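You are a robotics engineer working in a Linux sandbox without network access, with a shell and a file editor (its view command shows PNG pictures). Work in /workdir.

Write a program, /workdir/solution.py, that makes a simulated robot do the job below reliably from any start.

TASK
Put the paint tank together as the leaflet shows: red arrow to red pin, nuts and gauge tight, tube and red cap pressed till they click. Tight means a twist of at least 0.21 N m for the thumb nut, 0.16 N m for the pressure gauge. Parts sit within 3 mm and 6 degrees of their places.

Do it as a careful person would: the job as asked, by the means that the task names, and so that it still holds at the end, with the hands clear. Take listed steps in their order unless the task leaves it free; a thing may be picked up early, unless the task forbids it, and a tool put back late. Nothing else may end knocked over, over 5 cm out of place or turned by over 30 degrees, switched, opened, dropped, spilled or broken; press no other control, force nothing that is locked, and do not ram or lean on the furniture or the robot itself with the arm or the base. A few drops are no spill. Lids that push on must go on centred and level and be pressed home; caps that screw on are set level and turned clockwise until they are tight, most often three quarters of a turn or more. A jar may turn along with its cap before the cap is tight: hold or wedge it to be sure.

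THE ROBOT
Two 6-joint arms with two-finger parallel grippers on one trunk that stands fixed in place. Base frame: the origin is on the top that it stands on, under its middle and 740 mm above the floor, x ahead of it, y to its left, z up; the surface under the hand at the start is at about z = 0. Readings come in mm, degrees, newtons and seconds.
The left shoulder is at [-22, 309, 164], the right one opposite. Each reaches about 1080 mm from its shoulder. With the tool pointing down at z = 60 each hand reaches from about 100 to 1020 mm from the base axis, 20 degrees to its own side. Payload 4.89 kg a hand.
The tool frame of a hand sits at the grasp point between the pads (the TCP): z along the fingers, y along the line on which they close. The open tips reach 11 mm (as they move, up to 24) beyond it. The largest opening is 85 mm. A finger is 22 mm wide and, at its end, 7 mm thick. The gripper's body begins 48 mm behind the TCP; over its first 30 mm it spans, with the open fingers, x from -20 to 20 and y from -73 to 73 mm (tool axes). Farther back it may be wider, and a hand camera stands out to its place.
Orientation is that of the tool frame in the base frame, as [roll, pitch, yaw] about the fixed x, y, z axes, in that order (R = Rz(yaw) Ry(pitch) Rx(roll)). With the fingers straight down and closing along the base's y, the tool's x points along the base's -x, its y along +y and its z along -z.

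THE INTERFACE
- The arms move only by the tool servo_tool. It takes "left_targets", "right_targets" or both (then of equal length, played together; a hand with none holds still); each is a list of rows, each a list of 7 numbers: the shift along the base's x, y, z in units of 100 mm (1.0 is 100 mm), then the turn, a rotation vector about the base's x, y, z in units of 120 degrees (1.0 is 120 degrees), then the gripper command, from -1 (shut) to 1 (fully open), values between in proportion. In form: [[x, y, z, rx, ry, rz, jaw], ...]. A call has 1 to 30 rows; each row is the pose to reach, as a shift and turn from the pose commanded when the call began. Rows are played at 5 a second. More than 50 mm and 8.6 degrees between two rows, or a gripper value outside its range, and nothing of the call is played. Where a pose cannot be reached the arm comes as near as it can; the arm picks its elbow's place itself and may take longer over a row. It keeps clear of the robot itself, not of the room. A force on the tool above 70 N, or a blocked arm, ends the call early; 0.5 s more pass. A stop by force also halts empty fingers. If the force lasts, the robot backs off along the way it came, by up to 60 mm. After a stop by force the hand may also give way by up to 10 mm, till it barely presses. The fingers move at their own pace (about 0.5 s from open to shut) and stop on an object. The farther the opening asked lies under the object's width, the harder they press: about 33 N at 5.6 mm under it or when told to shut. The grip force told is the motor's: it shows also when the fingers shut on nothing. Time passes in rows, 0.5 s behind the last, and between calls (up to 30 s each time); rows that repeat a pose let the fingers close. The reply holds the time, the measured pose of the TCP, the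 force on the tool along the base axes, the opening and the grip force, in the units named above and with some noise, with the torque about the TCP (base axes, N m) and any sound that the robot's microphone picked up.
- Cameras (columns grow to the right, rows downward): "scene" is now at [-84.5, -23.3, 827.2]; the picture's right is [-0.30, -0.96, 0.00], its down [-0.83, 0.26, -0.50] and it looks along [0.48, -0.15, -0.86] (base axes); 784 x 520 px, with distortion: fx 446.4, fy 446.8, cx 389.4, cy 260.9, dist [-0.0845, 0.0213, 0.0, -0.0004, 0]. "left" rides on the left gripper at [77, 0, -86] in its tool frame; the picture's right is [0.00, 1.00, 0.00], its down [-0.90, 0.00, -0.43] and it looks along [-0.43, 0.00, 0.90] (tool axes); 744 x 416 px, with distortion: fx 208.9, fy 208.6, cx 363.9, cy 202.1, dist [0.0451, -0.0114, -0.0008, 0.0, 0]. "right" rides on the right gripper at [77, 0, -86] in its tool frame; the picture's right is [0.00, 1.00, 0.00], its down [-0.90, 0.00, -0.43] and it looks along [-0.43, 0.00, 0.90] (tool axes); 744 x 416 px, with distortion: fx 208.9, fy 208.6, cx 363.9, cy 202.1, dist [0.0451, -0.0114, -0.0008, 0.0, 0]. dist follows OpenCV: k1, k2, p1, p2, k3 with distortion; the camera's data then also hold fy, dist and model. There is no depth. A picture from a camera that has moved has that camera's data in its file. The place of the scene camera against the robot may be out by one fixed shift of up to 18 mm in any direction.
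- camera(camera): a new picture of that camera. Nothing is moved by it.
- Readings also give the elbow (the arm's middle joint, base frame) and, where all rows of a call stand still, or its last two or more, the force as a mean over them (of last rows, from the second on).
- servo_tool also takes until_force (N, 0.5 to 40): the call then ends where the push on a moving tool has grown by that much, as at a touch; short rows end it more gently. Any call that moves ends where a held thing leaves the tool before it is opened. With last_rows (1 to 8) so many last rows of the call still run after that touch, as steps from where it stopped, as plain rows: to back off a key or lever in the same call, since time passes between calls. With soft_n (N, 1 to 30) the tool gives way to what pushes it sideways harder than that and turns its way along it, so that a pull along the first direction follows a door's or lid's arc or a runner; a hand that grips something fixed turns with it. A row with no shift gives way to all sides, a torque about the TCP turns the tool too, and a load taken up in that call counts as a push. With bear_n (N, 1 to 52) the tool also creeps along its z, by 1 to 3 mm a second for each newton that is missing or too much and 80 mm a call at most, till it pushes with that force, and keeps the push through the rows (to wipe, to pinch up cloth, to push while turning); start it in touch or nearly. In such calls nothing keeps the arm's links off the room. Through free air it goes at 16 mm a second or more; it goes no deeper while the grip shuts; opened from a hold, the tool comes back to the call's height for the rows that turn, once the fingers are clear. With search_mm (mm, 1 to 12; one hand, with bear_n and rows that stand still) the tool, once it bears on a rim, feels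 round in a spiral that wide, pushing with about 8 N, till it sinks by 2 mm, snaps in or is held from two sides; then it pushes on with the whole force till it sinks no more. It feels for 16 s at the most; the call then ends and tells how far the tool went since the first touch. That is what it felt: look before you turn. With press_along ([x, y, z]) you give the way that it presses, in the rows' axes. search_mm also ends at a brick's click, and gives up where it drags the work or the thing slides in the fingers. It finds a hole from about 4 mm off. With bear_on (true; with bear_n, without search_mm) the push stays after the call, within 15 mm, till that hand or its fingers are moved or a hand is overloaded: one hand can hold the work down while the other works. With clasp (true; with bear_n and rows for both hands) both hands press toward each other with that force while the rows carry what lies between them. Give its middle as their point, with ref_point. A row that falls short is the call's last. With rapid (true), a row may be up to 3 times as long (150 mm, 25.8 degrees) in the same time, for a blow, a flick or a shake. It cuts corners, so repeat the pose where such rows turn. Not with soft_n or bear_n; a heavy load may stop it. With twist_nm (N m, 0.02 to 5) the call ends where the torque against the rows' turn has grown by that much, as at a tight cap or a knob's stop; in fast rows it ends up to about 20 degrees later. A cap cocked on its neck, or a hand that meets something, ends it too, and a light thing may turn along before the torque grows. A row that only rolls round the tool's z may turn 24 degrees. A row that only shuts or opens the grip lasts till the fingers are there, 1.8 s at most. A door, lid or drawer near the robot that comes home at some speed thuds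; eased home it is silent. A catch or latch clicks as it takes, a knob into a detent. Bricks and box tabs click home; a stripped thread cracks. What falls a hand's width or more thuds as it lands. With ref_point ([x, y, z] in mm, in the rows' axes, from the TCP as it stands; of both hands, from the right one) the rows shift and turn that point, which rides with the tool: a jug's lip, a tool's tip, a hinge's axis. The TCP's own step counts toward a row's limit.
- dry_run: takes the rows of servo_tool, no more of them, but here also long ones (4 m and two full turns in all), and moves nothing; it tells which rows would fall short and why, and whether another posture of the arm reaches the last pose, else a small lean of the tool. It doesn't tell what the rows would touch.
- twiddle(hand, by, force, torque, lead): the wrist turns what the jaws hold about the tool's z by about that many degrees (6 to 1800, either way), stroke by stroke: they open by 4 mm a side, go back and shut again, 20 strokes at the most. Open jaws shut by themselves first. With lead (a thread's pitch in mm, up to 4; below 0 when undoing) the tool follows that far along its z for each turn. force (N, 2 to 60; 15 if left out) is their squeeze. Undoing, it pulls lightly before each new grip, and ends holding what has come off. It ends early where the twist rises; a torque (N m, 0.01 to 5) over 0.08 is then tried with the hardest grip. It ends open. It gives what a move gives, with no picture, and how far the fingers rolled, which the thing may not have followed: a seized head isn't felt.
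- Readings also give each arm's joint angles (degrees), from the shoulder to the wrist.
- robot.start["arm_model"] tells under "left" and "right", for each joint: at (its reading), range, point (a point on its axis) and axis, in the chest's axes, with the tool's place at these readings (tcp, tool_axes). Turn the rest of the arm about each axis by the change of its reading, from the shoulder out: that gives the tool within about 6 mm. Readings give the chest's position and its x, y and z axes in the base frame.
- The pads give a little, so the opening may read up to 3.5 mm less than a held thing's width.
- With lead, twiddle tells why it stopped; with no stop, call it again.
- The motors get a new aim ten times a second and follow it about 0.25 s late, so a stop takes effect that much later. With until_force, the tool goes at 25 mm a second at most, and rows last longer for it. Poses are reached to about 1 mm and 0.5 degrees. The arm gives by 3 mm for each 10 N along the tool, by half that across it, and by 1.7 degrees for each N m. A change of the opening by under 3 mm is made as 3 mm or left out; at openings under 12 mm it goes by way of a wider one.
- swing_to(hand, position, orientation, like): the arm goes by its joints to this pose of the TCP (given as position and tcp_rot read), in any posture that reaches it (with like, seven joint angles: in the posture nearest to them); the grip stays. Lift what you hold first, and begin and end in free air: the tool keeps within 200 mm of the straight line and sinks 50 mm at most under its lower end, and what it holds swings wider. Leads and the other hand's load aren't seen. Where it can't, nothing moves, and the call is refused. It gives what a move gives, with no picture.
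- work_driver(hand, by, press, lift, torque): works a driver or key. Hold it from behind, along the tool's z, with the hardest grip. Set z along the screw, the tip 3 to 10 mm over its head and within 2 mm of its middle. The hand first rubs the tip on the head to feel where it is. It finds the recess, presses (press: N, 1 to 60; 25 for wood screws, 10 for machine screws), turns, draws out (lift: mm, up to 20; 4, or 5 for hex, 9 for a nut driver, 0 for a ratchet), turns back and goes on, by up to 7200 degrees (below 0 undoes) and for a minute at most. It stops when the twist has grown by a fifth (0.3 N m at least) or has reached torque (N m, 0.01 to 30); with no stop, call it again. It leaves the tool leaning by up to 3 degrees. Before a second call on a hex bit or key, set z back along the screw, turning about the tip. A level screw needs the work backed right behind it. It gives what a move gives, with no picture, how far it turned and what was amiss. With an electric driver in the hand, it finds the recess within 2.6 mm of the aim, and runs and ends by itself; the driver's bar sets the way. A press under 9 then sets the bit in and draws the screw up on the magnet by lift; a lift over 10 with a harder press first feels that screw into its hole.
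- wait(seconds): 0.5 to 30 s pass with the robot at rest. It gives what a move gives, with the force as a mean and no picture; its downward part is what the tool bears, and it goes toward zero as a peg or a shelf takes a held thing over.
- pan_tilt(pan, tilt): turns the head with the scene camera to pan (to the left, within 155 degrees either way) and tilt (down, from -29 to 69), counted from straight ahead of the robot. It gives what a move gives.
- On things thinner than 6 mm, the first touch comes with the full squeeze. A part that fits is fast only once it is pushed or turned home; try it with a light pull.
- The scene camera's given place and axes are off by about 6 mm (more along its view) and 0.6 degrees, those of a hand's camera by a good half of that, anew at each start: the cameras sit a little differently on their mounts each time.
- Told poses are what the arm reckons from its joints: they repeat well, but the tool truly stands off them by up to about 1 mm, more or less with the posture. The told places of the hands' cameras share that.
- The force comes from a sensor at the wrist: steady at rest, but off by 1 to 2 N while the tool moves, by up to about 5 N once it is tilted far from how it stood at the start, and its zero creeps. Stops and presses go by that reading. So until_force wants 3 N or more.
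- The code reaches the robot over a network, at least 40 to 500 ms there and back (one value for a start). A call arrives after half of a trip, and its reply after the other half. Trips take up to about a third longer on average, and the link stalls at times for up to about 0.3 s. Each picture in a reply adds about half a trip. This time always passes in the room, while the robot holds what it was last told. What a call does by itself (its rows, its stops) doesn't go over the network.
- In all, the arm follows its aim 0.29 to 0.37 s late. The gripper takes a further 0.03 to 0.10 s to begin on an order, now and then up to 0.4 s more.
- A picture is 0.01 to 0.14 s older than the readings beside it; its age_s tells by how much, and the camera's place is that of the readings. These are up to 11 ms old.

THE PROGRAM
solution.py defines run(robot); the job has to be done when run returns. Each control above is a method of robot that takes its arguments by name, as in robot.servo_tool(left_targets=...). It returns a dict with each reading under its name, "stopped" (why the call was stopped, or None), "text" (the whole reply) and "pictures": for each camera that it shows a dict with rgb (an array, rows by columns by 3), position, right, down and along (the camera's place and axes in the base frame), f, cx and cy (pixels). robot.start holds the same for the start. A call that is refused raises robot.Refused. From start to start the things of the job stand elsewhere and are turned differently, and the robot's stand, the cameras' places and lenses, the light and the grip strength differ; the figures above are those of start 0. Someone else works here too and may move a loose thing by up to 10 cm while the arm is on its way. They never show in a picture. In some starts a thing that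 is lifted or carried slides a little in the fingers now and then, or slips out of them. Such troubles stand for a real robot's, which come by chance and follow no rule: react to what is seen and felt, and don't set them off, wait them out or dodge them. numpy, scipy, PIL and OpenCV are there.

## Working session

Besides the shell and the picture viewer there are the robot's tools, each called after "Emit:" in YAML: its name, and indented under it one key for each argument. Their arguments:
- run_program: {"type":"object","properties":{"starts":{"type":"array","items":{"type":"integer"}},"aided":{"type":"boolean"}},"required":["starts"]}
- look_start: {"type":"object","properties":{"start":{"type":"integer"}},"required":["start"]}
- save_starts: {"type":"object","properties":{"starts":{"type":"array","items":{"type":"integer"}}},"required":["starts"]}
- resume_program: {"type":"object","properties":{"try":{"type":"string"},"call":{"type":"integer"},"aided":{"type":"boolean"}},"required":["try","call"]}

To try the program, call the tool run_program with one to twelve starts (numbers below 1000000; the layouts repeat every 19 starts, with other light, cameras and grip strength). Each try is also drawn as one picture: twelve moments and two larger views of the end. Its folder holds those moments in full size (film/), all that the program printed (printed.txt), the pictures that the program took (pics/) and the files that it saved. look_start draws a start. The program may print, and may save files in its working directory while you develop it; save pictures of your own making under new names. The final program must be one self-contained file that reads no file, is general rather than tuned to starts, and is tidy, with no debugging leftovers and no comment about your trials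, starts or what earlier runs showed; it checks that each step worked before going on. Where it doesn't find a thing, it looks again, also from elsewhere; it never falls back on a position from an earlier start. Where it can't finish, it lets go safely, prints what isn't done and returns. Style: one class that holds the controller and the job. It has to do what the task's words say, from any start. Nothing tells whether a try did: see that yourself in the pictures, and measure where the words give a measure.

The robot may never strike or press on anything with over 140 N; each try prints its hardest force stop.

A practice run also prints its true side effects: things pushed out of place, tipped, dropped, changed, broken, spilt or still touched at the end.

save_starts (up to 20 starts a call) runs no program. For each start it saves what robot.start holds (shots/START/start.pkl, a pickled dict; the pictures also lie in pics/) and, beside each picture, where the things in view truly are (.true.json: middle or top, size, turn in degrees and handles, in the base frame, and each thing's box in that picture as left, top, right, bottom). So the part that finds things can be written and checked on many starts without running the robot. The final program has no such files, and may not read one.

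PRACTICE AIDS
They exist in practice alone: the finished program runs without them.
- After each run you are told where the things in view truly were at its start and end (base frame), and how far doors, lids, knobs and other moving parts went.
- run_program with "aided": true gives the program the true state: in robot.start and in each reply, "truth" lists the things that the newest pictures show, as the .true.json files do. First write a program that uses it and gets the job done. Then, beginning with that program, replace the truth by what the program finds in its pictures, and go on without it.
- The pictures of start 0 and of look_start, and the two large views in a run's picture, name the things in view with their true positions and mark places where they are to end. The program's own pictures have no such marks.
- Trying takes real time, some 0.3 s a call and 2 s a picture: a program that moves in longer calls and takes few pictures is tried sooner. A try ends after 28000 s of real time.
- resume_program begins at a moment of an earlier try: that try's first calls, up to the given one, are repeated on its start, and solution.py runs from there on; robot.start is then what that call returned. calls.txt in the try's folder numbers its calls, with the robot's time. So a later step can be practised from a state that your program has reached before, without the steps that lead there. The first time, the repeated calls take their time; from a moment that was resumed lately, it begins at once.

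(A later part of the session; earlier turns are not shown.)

View /workdir/pics/a.png

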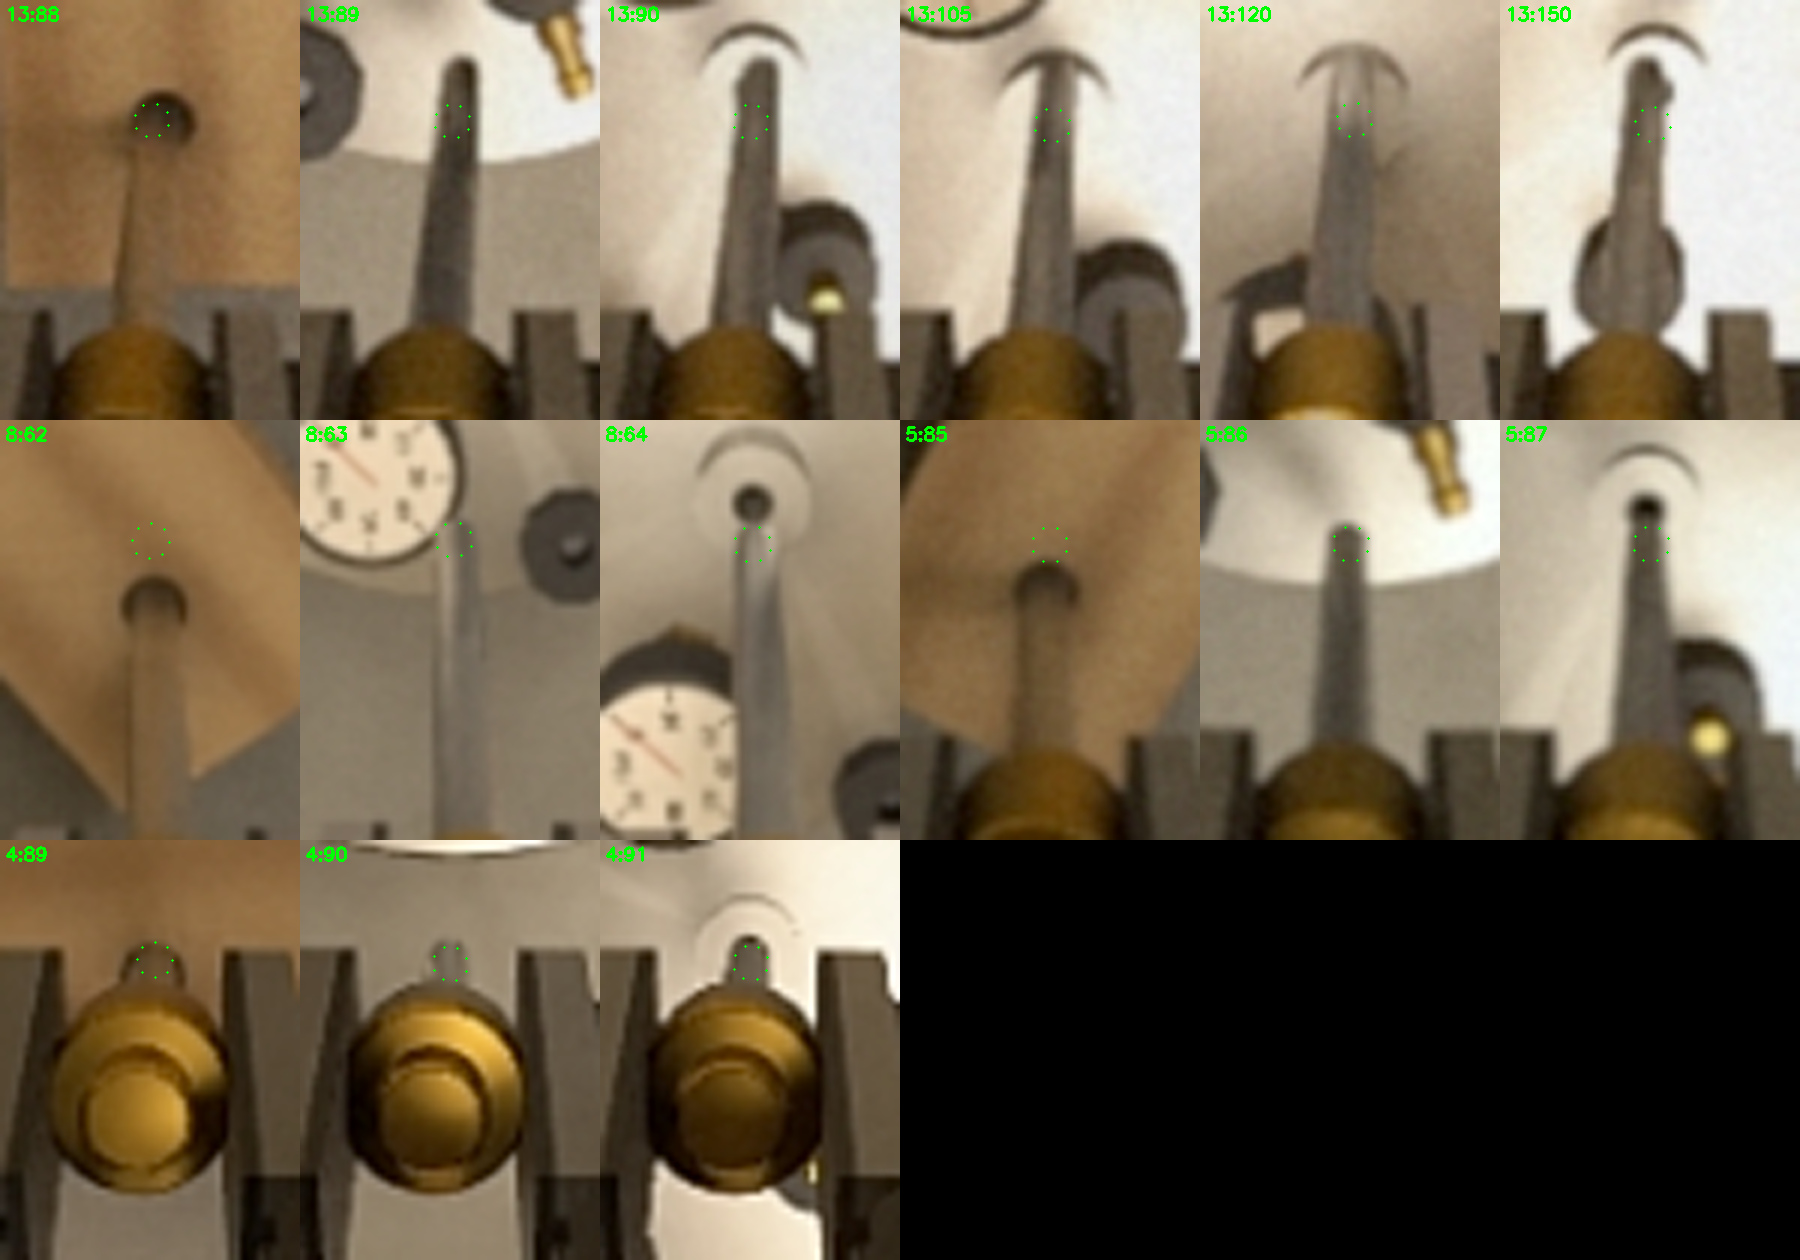

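```bash
cd /workdir && wc -l src/*.py && cat src/0_head.py src/1_motion.py
```

```text
  184 src/0_head.py
  300 src/1_motion.py
   76 src/2_view.py
  152 src/3_match.py
  213 src/4_survey.py
  169 src/5_handle.py
  111 src/6_job.py
    3 src/9_run.py
 1208 total
"""Puts the paint tank together: liner, gasket, cover, four nuts, gauge, tube, red cap.

Lengths are in mm, angles in degrees and forces in N. A pose is a point and a rotation
matrix in the base frame.
"""

from collections import namedtuple
from types import SimpleNamespace

import cv2
import numpy as np
from scipy.ndimage import map_coordinates, maximum_filter
from scipy.optimize import least_squares
from scipy.signal import fftconvolve
from scipy.spatial.transform import Rotation

HANDS = ("left", "right")
UP = np.array([0.0, 0.0, 1.0])

# The arm: link lengths, sideways offsets, and the joint ranges less a reserve.
UPPER_ARM, FOREARM, WRIST, HAND = 425.0, 392.0, 100.0, 242.0
SHOULDER_OFFSET, ELBOW_OFFSET, WRIST_OFFSET = 138.0, 7.0, 134.0
JOINT_LOW = np.array([-165.0, -90.0, 14.0, -60.0, 15.0, -168.0])
JOINT_HIGH = np.array([165.0, 107.0, 160.0, 268.0, 165.0, 168.0])
OPEN = 85.0
HOVER, SEAT_HOVER = 48.0, 25.0

# The tank and its cover. Heights are those of the assembled tank.
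FLANGE_RADIUS, FLANGE_Z = 92.0, 112.0
BORE_RADIUS, COLLAR_Z = 54.5, 118.0
BOLT_CIRCLE, STUD_Z, PIN_Z = 79.0, 141.0, 132.0
STUD_ANGLES = (45.0, 225.0, 135.0, 315.0)
COVER_Z = 120.0
PLATE, BOSS, PORT, STEM = 5.0, 26.0, 28.0, 40.0
FITTING_CIRCLE, ARROW_CIRCLE = 47.1, 60.5
BLOCK_PITCH = 70.0
LEAFLET_WIDTH, LEAFLET_DEPTH, LEAFLET_HEIGHT, BACK_WALL = 420.0, 184.0, 265.0, 185.0

# What shows of a thing: circles and, where a foot is given, outlines of upright cylinders.
# The sign is 1 where the channel is higher outside, -1 where inside, 0 where it may be either.
Ring = namedtuple("Ring", "radius top sign channel foot out angle sides",
                  defaults=(0, "light", None, 0.0, 0.0, 0))
RINGS = {
    "tank": [Ring(FLANGE_RADIUS, FLANGE_Z), Ring(BORE_RADIUS + 1, COLLAR_Z)],
    "liner": [Ring(53.7, 102, -1), Ring(50.9, 102, 1)],
    "gasket": [Ring(70, 8, 1, foot=0), Ring(58, 0, -1, foot=8)],
    "cover": [Ring(FLANGE_RADIUS, PLATE, -1)],
    "nut": [Ring(13.7, 16, 1, foot=5), Ring(4.3, 16, 1)],
    "gauge": [Ring(18.1, 37.3, -1), Ring(21, 37.3, 1, foot=20)],
    "tube": [Ring(9, 136, -1, "warm", 122)],
    "cap": [Ring(14, 20, -1, "red", 0)],
}
# The same in more detail, for measuring. Angles count from the pin or the arrow.
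DETAILS = {
    **RINGS,
    "tank": [Ring(FLANGE_RADIUS, FLANGE_Z), Ring(BORE_RADIUS, COLLAR_Z, 1),
             Ring(2.5, PIN_Z, -1, "red", FLANGE_Z, BOLT_CIRCLE)],
    "cover": [Ring(FLANGE_RADIUS, PLATE), Ring(4, BOSS, 1), Ring(12.2, BOSS),
              Ring(5.2, PLATE + 0.5, -1, "red", out=ARROW_CIRCLE, sides=3),
              Ring(5, PORT, 1, out=FITTING_CIRCLE, angle=90),
              Ring(12.5, BOSS, 1, foot=PLATE + 0.5, out=FITTING_CIRCLE, angle=-90),
              *[Ring(4.1, PLATE, 1, out=BOLT_CIRCLE, angle=a) for a in (0, *STUD_ANGLES)]],
}
# The score that a sighting needs, and the height at which a thing's foot waits.
LEAST_SCORE = {"tank": 0.62, "liner": 0.34, "gasket": 0.7, "cover": 0.72, "nut": 0.8,
               "gauge": 0.5, "tube": 0.8, "cap": 0.8}
REST = {"gauge": 30.0, "tube": 4.0}
# The room that things take, as upright cylinders: way out, angle, radius, foot, top.
BULK = {
    "tank": [(0, 0, 76, 0, 12), (0, 0, 58, 0, COLLAR_Z), (0, 0, FLANGE_RADIUS, 102, FLANGE_Z),
             (BOLT_CIRCLE, 0, 4, FLANGE_Z, PIN_Z),
             *[(BOLT_CIRCLE, a, 4, FLANGE_Z, STUD_Z) for a in STUD_ANGLES]],
    "liner": [(0, 0, 54, 0, 102)],
    "gasket": [(0, 0, 70, 0, 8)],
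    "cover": [(0, 0, FLANGE_RADIUS, 0, PLATE), (0, 0, 12, 0, BOSS), (FITTING_CIRCLE, 90, 9, 0, PORT),
              (FITTING_CIRCLE, -90, 14, 0, 30), (FITTING_CIRCLE, -90, 5, 0, STEM),
              (69, -90, 8, 0, 24)],
    "nut": [(0, 0, 14, 0, 16)],
    "gauge": [(0, 0, 21, 18, 37), (0, 0, 8, 0, 18)],
    "tube": [(0, 0, 4, 0, 120), (0, 0, 9, 120, 146)],
    "cap": [(0, 0, 14, 0, 20)],
    "block": [*[(out, 0, 28, 0, 40) for out in (-37, -18, 0, 18, 37)],
              *[(58, angle, 11, 0, 40) for angle in (18, -18, 162, -162)]],
}
# Where the pads hold a part (above its foot, out from its axis, beyond the TCP), the opening
# on the way to it, the width that the fingers then read, and how far the tool may lean.
Grip = namedtuple("Grip", "height out depth opening width lean")
GRIPS = {
    "liner": Grip(95, 51.8, 18, 26, 5, 0),
    "gasket": Grip(4, 64, 22, 30, 11.6, 70),
    "cover": Grip(16, 0, 16.5, 44, 24, 10),
    "nut": Grip(10, 0, 17.5, 44, 27.6, 70),
    "gauge": Grip(28, 0, 13, 58, 41.6, 60),
    "tube": Grip(130, 0, 13, 36, 18, 60),
    "cap": Grip(12, 0, 17, 44, 28, 70),
}
# Heights of a part's foot on the tank: where it would meet a rim if it missed, under which it is
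# surely in, how far it is lowered, where it then rests, and where it is once it is home.
Seat = namedtuple("Seat", "rim entered lowest rest home")
SEATS = {
    "liner": Seat(STUD_Z, 100, 20, 12.5, 12.5),
    "gasket": Seat(STUD_Z, 122, 113, FLANGE_Z, FLANGE_Z),
    "cover": Seat(STUD_Z, 126, 115, COVER_Z, COVER_Z),
    "nut": Seat(STUD_Z, 137, 129, 133, 125.5),
    "gauge": Seat(COVER_Z + PORT, 145.5, 139, 143, 138.5),
    "tube": Seat(COVER_Z + BOSS, 120, 32, 26, 24.5),
    "cap": Seat(COVER_Z + STEM, 155, 146, 149.5, 148),
}
WIDE = ("liner", "gasket", "cover")
# How far the liner swings toward the fingers as they open.
LINER_SWING = 1.5
# The leaflet's steps: a part, and the radius and angle of its spot on the tank.
STEPS = [("liner", (0, 0)), ("gasket", (0, 0)), ("cover", (0, 0)),
         *[("nut", (BOLT_CIRCLE, angle)) for angle in STUD_ANGLES],
         ("gauge", (FITTING_CIRCLE, 90)), ("tube", (0, 0)), ("cap", (FITTING_CIRCLE, -90))]
# The pitch of a part's thread, and the twist in N m that it is turned to.
THREADS = {"nut": (1.25, 0.3), "gauge": (1.5, 0.22)}
ATTEMPTS = 5


def spin(axis, degrees):
    """The rotation matrix of a turn about one of the base's axes."""
    return Rotation.from_euler(axis, degrees, degrees=True).as_matrix()


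def tool_axes(yaw, lean=0.0):
    """Fingers down, camera behind them as seen along yaw, fingers leaning that way by lean."""
    return spin("z", yaw) @ spin("y", -lean) @ np.diag([-1.0, 1.0, -1.0])


def turn_between(first, second):
    """The rotation vector that takes one orientation to another."""
    return Rotation.from_matrix(second @ np.swapaxes(first, -1, -2)).as_rotvec(degrees=True)


def polar(radius, degrees, z=0.0):
    """Points given by radius, angle and height."""
    a = np.radians(degrees)
    return np.stack(np.broadcast_arrays(radius * np.cos(a), radius * np.sin(a), z), -1)


def bearing(vector):
    """The direction of a vector as seen from above."""
    return float(np.degrees(np.arctan2(vector[1], vector[0])))


def apart(a, b):
    """The distance between two points as seen from above."""
    return float(np.hypot(a[0] - b[0], a[1] - b[1]))


def wrap(degrees):
    """The same angle between -180 and 180."""
    return (degrees + 180.0) % 360.0 - 180.0


def tip_reach(opening):
    """How far the fingertips stand beyond the TCP at an opening."""
    return float(np.interp(opening, [0, 28, 50, 70, OPEN], [24.3, 24.2, 21.4, 16.5, 11.0]))


def stance(pose):
    """The axes of a thing whose pose is x, y, z, yaw and a tilt about x and y."""
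    return Rotation.from_rotvec([*pose[4:6], 0], degrees=True).as_matrix() @ spin("z", pose[3])


def tool_pose(hold, place, yaw):
    """The pose of the tool that has a hold on a part which stands at a place."""
    turn = spin("z", yaw)
    return place + turn @ hold[0], turn @ hold[1]


class Thing:
    """A thing with the middle of its foot at a place; once fitted it has a spot on the tank."""

    def __init__(self, kind, place, yaw=0.0, spot=None):
        self.kind, self.place, self.yaw, self.spot = kind, np.array(place, float), yaw, spot
        self.bulk = BULK.get(kind, ())


class Setback(Exception):
    """A step did not work out; it may at another attempt."""


class PaintTankJob:
    """The controller for both arms and the job that it does."""

    def __init__(self, robot):
        self.robot = robot
        self.reply = robot.start
        chest = np.array(robot.start["chest position"], float)
        self.base = {h: chest + robot.start["arm_model"][h]["point"][0] for h in HANDS}
        self.mount = {h: np.zeros(6) for h in HANDS}
        self.hand = "right"
        self.opening = OPEN
        self.clear_z, self.way_out = 0.0, UP
        self.heading, self.shunned = tool_axes(0), []
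        self.held = self.hold = None
        self.snapped = False
        self.things = []
        self.tank = self.block = self.leaflet = self.wall = None
        self.steps = list(STEPS)

    # ------------------------------------------------------------------ readings and moves

    def call(self, control, **arguments):
        self.reply = getattr(self.robot, control)(**arguments)
        self.snapped |= any(line.startswith("heard") and ("snap" in line or "click" in line)
                            for line in self.reply["text"].splitlines())

    def reading(self, name, hand=None):
        return np.array(self.reply[f"{hand or self.hand}_{name}"], float)

    def pose(self, hand=None):
        axes = Rotation.from_euler("xyz", self.reading("tcp_rot", hand), degrees=True).as_matrix()
        return self.reading("position", hand), axes

    def posture(self, hand=None):
        return np.delete(self.reading("joint angles", hand), 2)

    def width(self, hand=None):
        return float(self.reading("grip_width", hand))

    def play(self, shifts, turns, **options):
        """Plays rows of shifts and turns in one call; true if the call ran to its end."""
        jaw = np.full((len(shifts), 1), 2 * self.opening / OPEN - 1)
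        rows = np.hstack([np.asarray(shifts) / 100.0, np.asarray(turns) / 120.0, jaw])
        self.call("servo_tool", **{f"{self.hand}_targets": rows.tolist()}, **options)
        if self.held and not self.grips(self.held):
            kind, self.held = self.held.kind, None
            raise Setback(f"the {kind} has left the fingers")
        return not self.reply["stopped"]

    def grips(self, item):
        """Whether the fingers stand as wide as they do on a part."""
        width = GRIPS[item.kind].width
        return abs(self.width() - width) < min(4, 0.6 * width)

    def shift(self, by, turn=(0, 0, 0), step=30.0, **options):
        """Moves the tool along a straight line; true if nothing stopped it."""
        count = max(1, int(np.ceil(max(np.linalg.norm(by) / step, np.linalg.norm(turn) / 8))))
        for first in range(0, count, 30):
            share = np.arange(1, min(30, count - first) + 1)[:, None] / count
            if not self.play(share * by, share * turn, **options):
                return False
        return True

    def move(self, point, axes, **options):
        """Moves the tool straight to a pose; true if nothing stopped it."""
        here, now = self.pose()
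        return self.shift(point - here, turn_between(now, axes), **options)

    def set_fingers(self, opening):
        self.opening = float(opening)
        self.shift(np.zeros(3))

    def travel(self, point, axes):
        """Takes the tool to a pose on a path that keeps the arm and its load clear."""
        self.heading = axes
        points, frames = self.skeleton(self.plan_path(self.solve(point[None], axes[None])[0]))[1:]
        self.clear_z, self.way_out, kept = 0.0, UP, [0]
        for i in range(1, len(points) - 1):
            if (np.linalg.norm(points[i + 1] - points[kept[-1]]) > 46
                    or np.linalg.norm(turn_between(frames[kept[-1]], frames[i + 1])) > 8):
                kept.append(i)
        kept.append(len(points) - 1)
        for first in range(0, len(kept) - 1, 21):
            start, rows = kept[first], kept[first + 1:first + 22]
            if not self.play(points[rows] - points[start], turn_between(frames[start], frames[rows])):
                raise Setback(f"the arm was stopped: {self.reply['stopped']}")
        here, now = self.pose()
        if np.linalg.norm(here - point) > 8 or np.linalg.norm(turn_between(now, axes)) > 4:
            raise Setback("the arm fell short of its pose")
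        self.clear_z = point[2]

    def rise(self):
        """Draws the tool straight back to the height at which it last arrived."""
        self.shift(self.way_out / self.way_out[2] * max(self.clear_z - self.pose()[0][2], 0), step=12)

    # ------------------------------------------------------------------ the arm's geometry

    def solve(self, points, axes):
        """The joint angles for tool poses; NaN where a pose is out of reach."""
        mirror = np.array([1.0, -1.0 if self.hand == "left" else 1.0, 1.0])
        x, z = axes[:, :, 0] * mirror, axes[:, :, 2] * mirror
        wrist = (points - self.base[self.hand]) * mirror - HAND * z
        with np.errstate(invalid="ignore"):
            swing = (np.arctan2(wrist[:, 1], wrist[:, 0])
                     - np.arcsin(WRIST_OFFSET / np.hypot(wrist[:, 0], wrist[:, 1])))
            out, side = polar(1, np.degrees(swing)), polar(1, np.degrees(swing) + 90)
            dip = np.arctan2(-(z * out).sum(1), -z[:, 2])
            reach = (wrist * out).sum(1) - WRIST * np.cos(dip)
            rise = wrist[:, 2] + WRIST * np.sin(dip)
            elbow = np.arccos((reach ** 2 + rise ** 2 - UPPER_ARM ** 2 - FOREARM ** 2)
                              / (2 * UPPER_ARM * FOREARM))
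            shoulder = np.arctan2(reach, rise) - np.arctan2(
                FOREARM * np.sin(elbow), UPPER_ARM + FOREARM * np.cos(elbow))
            back = np.sin(dip)[:, None] * UP - np.cos(dip)[:, None] * out
            roll = np.arctan2((np.cross(back, x) * z).sum(1), (back * x).sum(1))
            joints = np.degrees(np.stack([swing, shoulder, elbow, shoulder + elbow - dip,
                                          np.arccos((z * side).sum(1)), roll], 1))
            joints[~((joints >= JOINT_LOW) & (joints <= JOINT_HIGH)).all(1)] = np.nan
        return joints

    def skeleton(self, joints, hand=None):
        """For postures: the corners of the arm from its foot outward, then the tool poses."""
        hand = hand or self.hand
        swing, shoulder, elbow, bend, tilt, roll = np.radians(joints).T[:, :, None]
        out, side = polar(1, joints[:, 0]), polar(1, joints[:, 0] + 90)
        dip = shoulder + elbow - bend
        upper = UPPER_ARM * (np.sin(shoulder) * out + np.cos(shoulder) * UP)
        fore = FOREARM * (np.sin(shoulder + elbow) * out + np.cos(shoulder + elbow) * UP)
        link = np.cos(dip) * out - np.sin(dip) * UP
        z = np.cos(tilt) * side - np.sin(tilt) * (np.cos(dip) * UP + np.sin(dip) * out)
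        x = -np.cos(roll) * link - np.sin(roll) * np.cross(z, link)
        wrist = upper + fore + WRIST_OFFSET * side
        corners = np.stack([
            0 * out - 110 * UP, 0 * out, (SHOULDER_OFFSET + 10) * side,
            (SHOULDER_OFFSET + 10) * side + upper, ELBOW_OFFSET * side + upper,
            ELBOW_OFFSET * side + upper + fore, wrist, wrist + WRIST * link,
            wrist + WRIST * link + 100 * z, wrist + WRIST * link + HAND * z], 1)
        mirror = np.array([1.0, -1.0 if hand == "left" else 1.0, 1.0])
        corners, x, z = corners * mirror + self.base[hand], x * mirror, z * mirror
        return corners[:, :-1], corners[:, -1], np.stack([x, np.cross(z, x), z], 2)

    @staticmethod
    def arm_balls(corners):
        """Balls that fill the links: their centres, radii and the link of each."""
        links = ((66, 2), (62, 2), (56, 8), (60, 3), (46, 8), (56, 3), (50, 3), (48, 3))
        centres, radii, owners = [], [], []
        for i, (radius, count) in enumerate(links):
            for share in np.arange(count) / (count - (i == len(links) - 1)):
                centres.append(corners[:, i] + share * (corners[:, i + 1] - corners[:, i]))
                radii.append(max(radius, 62 - 50 * share) if i in (2, 4) else radius)
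                owners.append(i)
        return np.stack(centres, 1), np.array(radii, float), np.array(owners)

    @staticmethod
    def tool_balls(opening):
        """Balls that fill the gripper and its camera, as x, y, z, radius in the tool frame."""
        tip, half = tip_reach(opening), opening / 2
        balls = [(0, 0, -112, 44), (0, 0, -84, 42), (50, 0, -116, 22), (82, 0, -97, 32)]
        for s in (-1, 1):
            balls += [(x, s * (half + 4), tip - z, 6) for x in (-6, 6) for z in (6, 17)]
            balls += [(0, s * (half + 7), tip - 30, 13), (0, s * (half + 12), tip - 46, 17),
                      (0, s * (34 + 0.26 * opening), -44, 20), (0, s * 48, -72, 24)]
        return np.array(balls, float)

    def load_balls(self):
        """Small balls on the outside of the held part, in the tool frame."""
        points = np.vstack([
            polar(out, angle) + polar(radius, np.linspace(0, 360, 4 + int(radius / 3))[1:], z)
            for out, angle, radius, foot, top in self.held.bulk
            for z in np.linspace(foot, top, 2 + int((top - foot) / 25))])
        return np.c_[(points - self.hold[0]) @ self.hold[1], np.full(len(points), 2.0)]

    def obstacles(self, ignore):
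        """The things on the table as upright cylinders: x, y, radius, foot, top."""
        rows = [(0.0, 0.0, 60.0, 0.0, 200.0)]
        for item in self.things:
            for out, angle, radius, foot, top in item.bulk if item is not ignore else ():
                x, y, z = item.place + polar(out, item.yaw + angle)
                rows.append((x, y, radius, z + foot, z + top))
        return np.array(rows)

    def clearance(self, joints, opening=None, ignore=None):
        """For postures: the room left round the arm, the gripper and a load, less reserves."""
        room = np.full(len(joints), -999.0)
        valid = ~np.isnan(joints).any(1)
        if not valid.any():
            return room
        corners, points, frames = self.skeleton(joints[valid])
        arm, arm_radii, owners = self.arm_balls(corners)
        if self.hand == "right":
            # The shoulder stands out sideways, and on its way it may have had to pass the tank.
            nearest = np.maximum(joints[valid, 0] + 90, bearing(self.tank.place - corners[0, 1]))
            arm[:, np.argmax(owners == 2)] = corners[:, 1] + polar(SHOULDER_OFFSET + 10, nearest)
        tool = self.tool_balls(max(self.width(), self.opening) if opening is None else opening)
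        finger = tool[:, 3] < 10
        if self.held and ignore is not self.held:
            tool = np.vstack([tool, self.load_balls()])
            finger = np.r_[finger, np.zeros(len(tool) - len(finger), bool)]
        held = points[:, None] + np.einsum("nij,kj->nki", frames, tool[:, :3])
        moving = owners >= 2
        centres = np.concatenate([arm[:, moving], held], 1)
        radii = np.r_[arm_radii[moving] + 12, tool[:, 3] + np.where(tool[:, 3] > 15, 5, 1.5)]
        x, y, z = centres.transpose(2, 0, 1)
        gaps = [np.where(np.r_[np.zeros(moving.sum(), bool), finger], 99.0, z)]
        if self.wall is not None:
            gaps.append(y - self.wall)
        if self.leaflet is not None:
            gaps.append(self.leaflet_gap(centres))
        for cx, cy, radius, foot, top in self.obstacles(ignore):
            gaps.append(self.box_gap(np.hypot(x - cx, y - cy) - radius,
                                     np.maximum(foot - z, z - top)))
        gaps.append(np.hypot(x + 0.08 * z, y) - 45)
        least = (np.min(gaps, 0) - radii).min(1)

        other = HANDS[1 - HANDS.index(self.hand)]
        far_corners, far_point, far_frame = self.skeleton(self.posture(other)[None], other)
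        far, far_radii, _ = self.arm_balls(far_corners)
        far_tool = self.tool_balls(OPEN)
        far = np.vstack([far[0], far_point + far_tool[:, :3] @ far_frame[0].T])
        for centre, radius in zip(far, np.r_[far_radii, far_tool[:, 3]]):
            gap = np.linalg.norm(centres - centre, axis=2) - radii - radius - 15
            least = np.minimum(least, gap.min(1))
        outer = np.r_[owners[moving] >= 6, np.ones(len(tool), bool)]
        gripper = np.r_[np.zeros(moving.sum(), bool), np.ones(len(tool), bool)]
        for i in np.flatnonzero(owners <= 4):
            mine = gripper if owners[i] == 4 else outer
            gap = np.linalg.norm(centres[:, mine] - arm[:, i, None], axis=2) - radii[mine]
            least = np.minimum(least, gap.min(1) - arm_radii[i] - 4)
        room[valid] = least
        return room

    @staticmethod
    def box_gap(a, b):
        """The distance from a body that is bounded by two faces at right angles."""
        return np.hypot(np.maximum(a, 0), np.maximum(b, 0)) + np.minimum(np.maximum(a, b), 0)

    def leaflet_gap(self, points):
        """The distance from the leaflet's stand and from the wall behind it."""
        local = (points - self.leaflet.place) @ spin("z", self.leaflet.yaw)
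        depth, across, height = np.moveaxis(local, -1, 0)
        slope = np.arctan2(LEAFLET_HEIGHT, LEAFLET_DEPTH)
        face = np.maximum(height * np.cos(slope) - depth * np.sin(slope), height - LEAFLET_HEIGHT)
        stand = self.box_gap(face, np.abs(across) - LEAFLET_WIDTH / 2) - 5
        return np.minimum(stand, self.leaflet.place[0] + BACK_WALL - points[..., 0])

    def plan_path(self, goal):
        """Postures from the present one to a goal: straight, by higher poses, or roundabout."""
        if np.isnan(goal).any():
            raise Setback("a pose is out of the arm's reach")
        ends = np.array([self.posture(), goal])
        floor = np.minimum(self.clearance(ends), 8.0) - 0.5
        _, points, frames = self.skeleton(ends)

        def line(stops, step):
            return np.vstack([np.linspace(a, b, int(np.abs(b - a).max() / step) + 2)
                              for a, b in zip(stops, stops[1:])])

        def clear(stops):
            path = line(stops, 2.0)
            away = np.linalg.norm(self.skeleton(path)[1][:, None] - points, axis=2)
            needed = np.minimum((floor + 0.06 * np.maximum(away - 15, 0)).min(1), 8.0)
            return path, np.logical_and.accumulate(self.clearance(path) >= needed)

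        def length(stops):
            return (np.abs(np.diff(stops, axis=0) * [2, 2, 2, 1, 1, 1]).max(1) + 3).sum()

        def ways_out(end):
            ways = [UP * h for h in (40, 90, 150, 220)]
            ways += [UP * h - frames[end][:, 2] * d for d, h in ((70, 0), (70, 70), (150, 60))]
            found = self.solve(points[end] + np.array(ways), np.array([frames[end]] * len(ways)))
            return [[ends[end]]] + [[ends[end], q] for q in found if not np.isnan(q).any()
                                    and clear([ends[end], q])[1].all()]

        def grow(tree, target):
            route = min(tree, key=lambda stops: length([stops[-1], target]))
            path, free = clear([route[-1], target])
            if free[1]:
                tree.append(route + [path[free][-1]])
            return free.all()

        if clear(ends)[1].all():
            return line(ends, 0.4)
        trees = ways_out(0), ways_out(1)
        for stops in sorted((a + b[::-1] for a in trees[0] for b in trees[1]), key=length):
            if clear(stops)[1].all():
                return line(stops, 0.4)
        chance = np.random.default_rng(0)
        for turn in range(800):
            stray = chance.normal(0, (20, 20, 25, 8, 8, 30))
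            stray[3] += stray[1] + stray[2]
            target = ends[0] + chance.uniform() * (goal - ends[0]) + stray
            grow(trees[turn % 2], np.clip(target, JOINT_LOW, JOINT_HIGH))
            if grow(trees[1 - turn % 2], trees[turn % 2][-1][-1]):
                stops, short = trees[0][-1] + trees[1][-1][::-1], [0]
                while short[-1] < len(stops) - 1:
                    short.append(max(i for i in range(short[-1] + 1, len(stops)) if i == short[-1] + 1
                                     or clear([stops[short[-1]], stops[i]])[1].all()))
                return line([stops[i] for i in short], 0.4)
        raise Setback("no clear path for the arm")
```

```bash
cd /workdir && cat src/2_view.py src/3_match.py
```

```text
    # ------------------------------------------------------------------ pictures

    def look(self, camera=None):
        """A picture, by default from the hand's camera, once the robot has come to rest."""
        camera = camera or self.hand
        self.call("wait", seconds=0.5)
        return self.view(camera, self.robot.camera(camera=camera)["pictures"][camera])

    def view(self, camera, picture):
        """A picture with its camera's data and a mask of what the robot doesn't hide."""
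        axes = np.array([picture["right"], picture["down"], picture["along"]]).T
        rgb = cv2.GaussianBlur(picture["rgb"].astype(np.float32), (0, 0), 0.6)
        red, green, blue = np.log(rgb + 8).transpose(2, 0, 1)
        view = SimpleNamespace(
            camera=camera, origin=np.array(picture["position"], float),
            axes=Rotation.from_matrix(axes).as_matrix(), bend=np.array(picture["dist"], float),
            focal=np.array([picture["f"], picture["fy"]]),
            middle=np.array([picture["cx"], picture["cy"]]),
            light=np.log(rgb.mean(2) + 8), red=red - green, warm=green - blue)
        view.free = self.unhidden(view)
        return view

    def stand(self, view):
        """Where a camera truly stood: its told pose, corrected for how it sits on its mount."""
        mount = self.mount.get(view.camera, np.zeros(6))
        return (view.origin + view.axes @ mount[:3],
                view.axes @ Rotation.from_rotvec(mount[3:], degrees=True).as_matrix())

    def project(self, view, points):
        """The pixels of points; far outside the picture for those that the lens can't see."""
        origin, axes = self.stand(view)
        local = (points - origin) @ axes
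        flat = local[..., :2] / np.maximum(local[..., 2:], 1e-3)
        beyond = np.maximum(np.linalg.norm(flat, axis=-1, keepdims=True) / 2.12, 1)
        x, y = np.moveaxis(flat / beyond, -1, 0)
        k1, k2, p1, p2, k3 = view.bend
        r2 = x * x + y * y
        scale = 1 + r2 * (k1 + r2 * (k2 + r2 * k3))
        bent = np.stack([x * scale + 2 * p1 * x * y + p2 * (r2 + 2 * x * x),
                         y * scale + 2 * p2 * x * y + p1 * (r2 + 2 * y * y)], -1)
        return bent * np.minimum(beyond, 10) * view.focal + view.middle

    def unhidden(self, view):
        """The pixels that show neither the camera's own gripper nor an arm."""
        free = np.ones(view.light.shape, np.uint8)
        corner = np.array([(x, y, z) for x in (0, 1) for y in (0, 1) for z in (0, 1)], float)
        globe = np.vstack([polar(np.cos(t), np.arange(0, 360, 30), np.sin(t))
                           for t in np.radians([-70, -35, 0, 35, 70])])
        bodies = []
        for hand in HANDS:
            point, frame = self.pose(hand)
            centres, radii, owners = self.arm_balls(self.skeleton(self.posture(hand)[None], hand)[0])
            shown = owners < (5 if hand == view.camera else 9)
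            bodies += [c + r * globe for c, r in zip(centres[0, shown], radii[shown])]
            if hand != view.camera:
                bodies += [point + frame @ ball[:3] + (ball[3] + 3) * globe
                           for ball in self.tool_balls(self.width(hand))]
                continue
            half, tip = self.width(hand) / 2, tip_reach(self.width(hand))
            pad = (-12, half - 1, tip - 42) + corner * (24, 13, 43)
            knuckle = np.vstack([(-16, half - 1, tip - 40) + corner * (32, 26, 8),
                                 (-21, 8, -70) + corner * (42, 62, 14)])
            body = (-30, -38, -75) + corner * (60, 76, 28)
            bodies += [point + (part * (1, s, 1)) @ frame.T
                       for part in (pad, knuckle, body) for s in (-1, 1)]
        for body in bodies:
            self.cover_up(view, free, body)
        free[[0, 1, -2, -1]] = 0
        free[:, [0, 1, -2, -1]] = 0
        return free

    @staticmethod
    def sample(image, pixels):
        """An image's values at pixels of any array shape; 0 outside it."""
        return map_coordinates(image, [pixels[..., 1], pixels[..., 0]], order=1, output=float)

    # ------------------------------------------------------------------ finding shapes

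    def slopes(self, view, channel, free, grid, z):
        """An image as seen from above at a height: its edge directions, and where it has data."""
        pixels = self.project(view, np.dstack([grid.real, grid.imag, np.full(grid.shape, z)]))
        pixels = pixels.astype(np.float32)
        image = cv2.remap(getattr(view, channel), pixels, None, cv2.INTER_LINEAR,
                          borderMode=cv2.BORDER_REPLICATE)
        seen = cv2.erode(cv2.remap(free, pixels, None, cv2.INTER_NEAREST), np.ones((3, 3)))
        along_x, along_y = np.gradient(cv2.GaussianBlur(image, (0, 0), 0.8))
        slope = along_x + 1j * along_y
        faint = 0.02 if channel == "light" else 0.08
        return seen * slope / np.sqrt(np.abs(slope) ** 2 + faint ** 2), seen

    def scan(self, view, rings, middle, span, behind=()):
        """Places round a point where concentric rings show, the best first, with their scores."""
        widest = max(ring.radius for ring in rings)
        pitch = 2.0 if widest > 30 else 1.4
        steps = np.arange(-span - widest, span + widest, pitch)
        grid = (middle[0] + steps)[:, None] + 1j * (middle[1] + steps)
        away = grid - complex(*view.origin[:2])
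        free = self.unshaded(view, behind)
        score = shown = 0.0
        for ring in rings:
            near = np.arange(-int(ring.radius / pitch) - 1, int(ring.radius / pitch) + 2) * pitch
            offset = near[:, None] + 1j * near
            band = np.maximum(1 - np.abs(np.abs(offset) - ring.radius) / pitch, 0)
            band /= band.sum() * len(rings)
            outward = -np.exp(1j * np.angle(offset))
            field, seen = self.slopes(view, ring.channel, free, grid, middle[2] + ring.top)
            if ring.foot is not None:
                low, _ = self.slopes(view, ring.channel, free, grid, middle[2] + ring.foot)
                field = (field * (ring.sign * (field * away.conj()).real > 0)
                         + low * (ring.sign * (low * away.conj()).real <= 0))
            field, outward = (ring.sign * field, outward) if ring.sign else (field ** 2, outward ** 2)
            score = score + fftconvolve(field, band * outward.conj(), "same").real
            shown = shown + fftconvolve(seen, band, "same")
        score = score / np.maximum(shown, 0.6)
        peaks = (score == maximum_filter(score, int(min(widest, 20)))) & (score > 0.2)
        peaks &= np.abs(grid - complex(*middle[:2])) < span * 1.3
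        order = np.argsort(-score[peaks])[:12]
        return [(np.array([g.real, g.imag, middle[2]]), s)
                for g, s in zip(grid[peaks][order], score[peaks][order])]

    def unshaded(self, view, things, level=0.0):
        """A view's free pixels less those that things cover with what stands above a level."""
        free = view.free.copy()
        for item in things:
            for out, angle, radius, foot, top in item.bulk:
                foot = max(foot, level - item.place[2])
                rim = item.place + polar(out, item.yaw + angle) + polar(radius, np.arange(0, 360, 15))
                if top > foot:
                    self.cover_up(view, free, np.vstack([rim + foot * UP, rim + top * UP]))
        return free

    def cover_up(self, view, mask, corners):
        """Clears the pixels of a mask that a convex body covers."""
        ahead = corners[(corners - view.origin) @ view.axes[:, 2] > 5]
        if len(ahead) > 2:
            cv2.fillConvexPoly(mask, cv2.convexHull(self.project(view, ahead).astype(np.int32)), 0)

    def contrast(self, view, channel, points, gaps):
        """How clearly a channel is higher a gap before points than a gap beyond them."""
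        before, beyond = self.project(view, points - gaps), self.project(view, points + gaps)
        image = getattr(view, channel)
        seen = self.sample(view.free, before) * self.sample(view.free, beyond) > 0.99
        return seen * np.tanh((self.sample(image, before) - self.sample(image, beyond)) / 0.15)

    @staticmethod
    def outline(ring, eye):
        """Points of a ring as seen from a place, with their tangents and outward normals."""
        centre = polar(ring.out, ring.angle)
        if ring.sides:
            faces = np.repeat(ring.angle + 180 + np.arange(ring.sides) * 360 / ring.sides, 7)
            along = np.tile(np.linspace(-0.7, 0.7, 7), ring.sides) * np.tan(np.pi / ring.sides)
            points = polar(ring.radius, faces, ring.top) + polar(ring.radius * along, faces + 90)
            return centre + points, polar(1, faces + 90), polar(1, faces)
        angles = np.linspace(0, 360, int(np.clip(1.2 * ring.radius + 12, 16, 90)), endpoint=False)
        heights, tangents = np.full(len(angles), float(ring.top)), polar(1, angles + 90)
        if ring.foot is not None and apart(eye, centre) > ring.radius:
            toward = bearing(eye - centre)
            half = np.degrees(np.arccos(ring.radius / apart(eye, centre)))
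            heights[np.abs(wrap(angles - toward)) < half] = ring.foot
            slant = apart(eye, centre) / np.linalg.norm(eye - centre)
            count = int(max(ring.top - ring.foot, 0) * slant / 2)
            flank = np.linspace(ring.foot, ring.top, count + 2)[1:-1]
            angles = np.r_[angles, np.repeat([toward - half, toward + half], len(flank))]
            heights = np.r_[heights, flank, flank]
            tangents = np.vstack([tangents, np.tile(UP, (2 * len(flank), 1))])
        return centre + polar(ring.radius, angles, heights), tangents, polar(1, angles)

    def edges(self, view, free, ring, pose, reach):
        """The edges that a picture shows near a ring's outline, to a fraction of a pixel."""
        axes = stance(pose)
        local, tangents, normals = self.outline(ring, (view.origin - pose[:3]) @ axes)
        pixels, ahead, outside = (self.project(view, pose[:3] + (local + 0.2 * d) @ axes.T)
                                  for d in (0, tangents, normals))
        across = (ahead - pixels)[:, ::-1] * (1, -1)
        across *= np.sign((across * (outside - pixels)).sum(1))[:, None]
        across /= np.linalg.norm(across, axis=1)[:, None] + 1e-9
        steps = np.arange(-reach - 1, reach + 1.01, 0.25)
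        lines = pixels[:, None] + steps[:, None] * across[:, None]
        seen = self.sample(free, lines[:, ::4]).min(1) > 0.99
        profile = cv2.remap(getattr(view, ring.channel), lines.astype(np.float32), None,
                            cv2.INTER_CUBIC)
        if ring.channel == "light":
            profile = np.exp(profile) / np.exp(profile).mean(1, keepdims=True)
        rise, steps = profile[:, 4:] - profile[:, :-4], steps[2:-2]
        strength = rise * ring.sign if ring.sign else np.abs(rise)
        middle = strength[:, 1:-1]
        crest = (middle >= strength[:, :-2]) & (middle > strength[:, 2:]) & (middle > 0)
        best = 1 + np.argmax(crest * middle / (1 + (steps[1:-1] / reach) ** 2), 1)
        rows = np.arange(len(best))
        a, b, c = (strength[rows, best + i] for i in (-1, 0, 1))
        found = seen & crest[rows, best - 1] & (b > (0.025 if ring.channel == "light" else 0.06))
        offset = steps[best] + 0.125 * (a - c) / np.minimum(a - 2 * b + c, -1e-9)
        return SimpleNamespace(
            view=view, local=local[found], across=across[found], count=len(seen), seen=seen.sum(),
            pixels=(pixels + offset[:, None] * across)[found],
            bloom=np.outer(np.sign(rise[rows, best])[found], np.eye(2)[int(ring.channel != "light")]))

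    def fit(self, views, rings, pose, slack, behind=(), reaches=(4, 2.5, 1.5), mount=None):
        """Fits a thing's pose, and a camera's mount if one is named, to the edges in views.

        The slack tells how far each value of the pose may be off. Gives the pose and the
        share of the outline in sight that bears it out.
        """
        state = np.r_[pose, self.mount[mount] if mount else np.zeros(6), 0.0, 0.0]
        slack = np.r_[slack, np.repeat([3.0, 0.4] if mount else [0, 0], 3), 0.2, 0.8]
        loose, first = slack > 0, np.r_[pose, np.zeros(8)]
        level = pose[2] + min(min(ring.top, ring.top if ring.foot is None else ring.foot)
                              for ring in rings)
        masks = [self.unshaded(view, behind, level + 1) for view in views]

        def misses(values):
            state[loose] = values
            if mount:
                self.mount[mount] = state[6:12].copy()
            axes = stance(state)
            return np.concatenate([
                ((self.project(e.view, state[:3] + e.local @ axes.T) - e.pixels) * e.across).sum(1)
                - e.bloom @ state[12:] for e in found] + [(state - first)[loose] / slack[loose] * 0.3])

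        for reach in reaches:
            found = [self.edges(view, free, ring, state[:6], reach)
                     for view, free in zip(views, masks) for ring in rings]
            result = least_squares(misses, state[loose], loss="cauchy", f_scale=reach / 5,
                                   x_scale=slack[loose], max_nfev=25)
            allowed = np.concatenate([np.abs(e.bloom) @ (0.8, 1.4) for e in found])
            near = (np.abs(misses(result.x)[:-loose.sum()]) < allowed).sum()
        return state[:6], near / max(sum(e.seen for e in found), 0.35 * sum(e.count for e in found))
```

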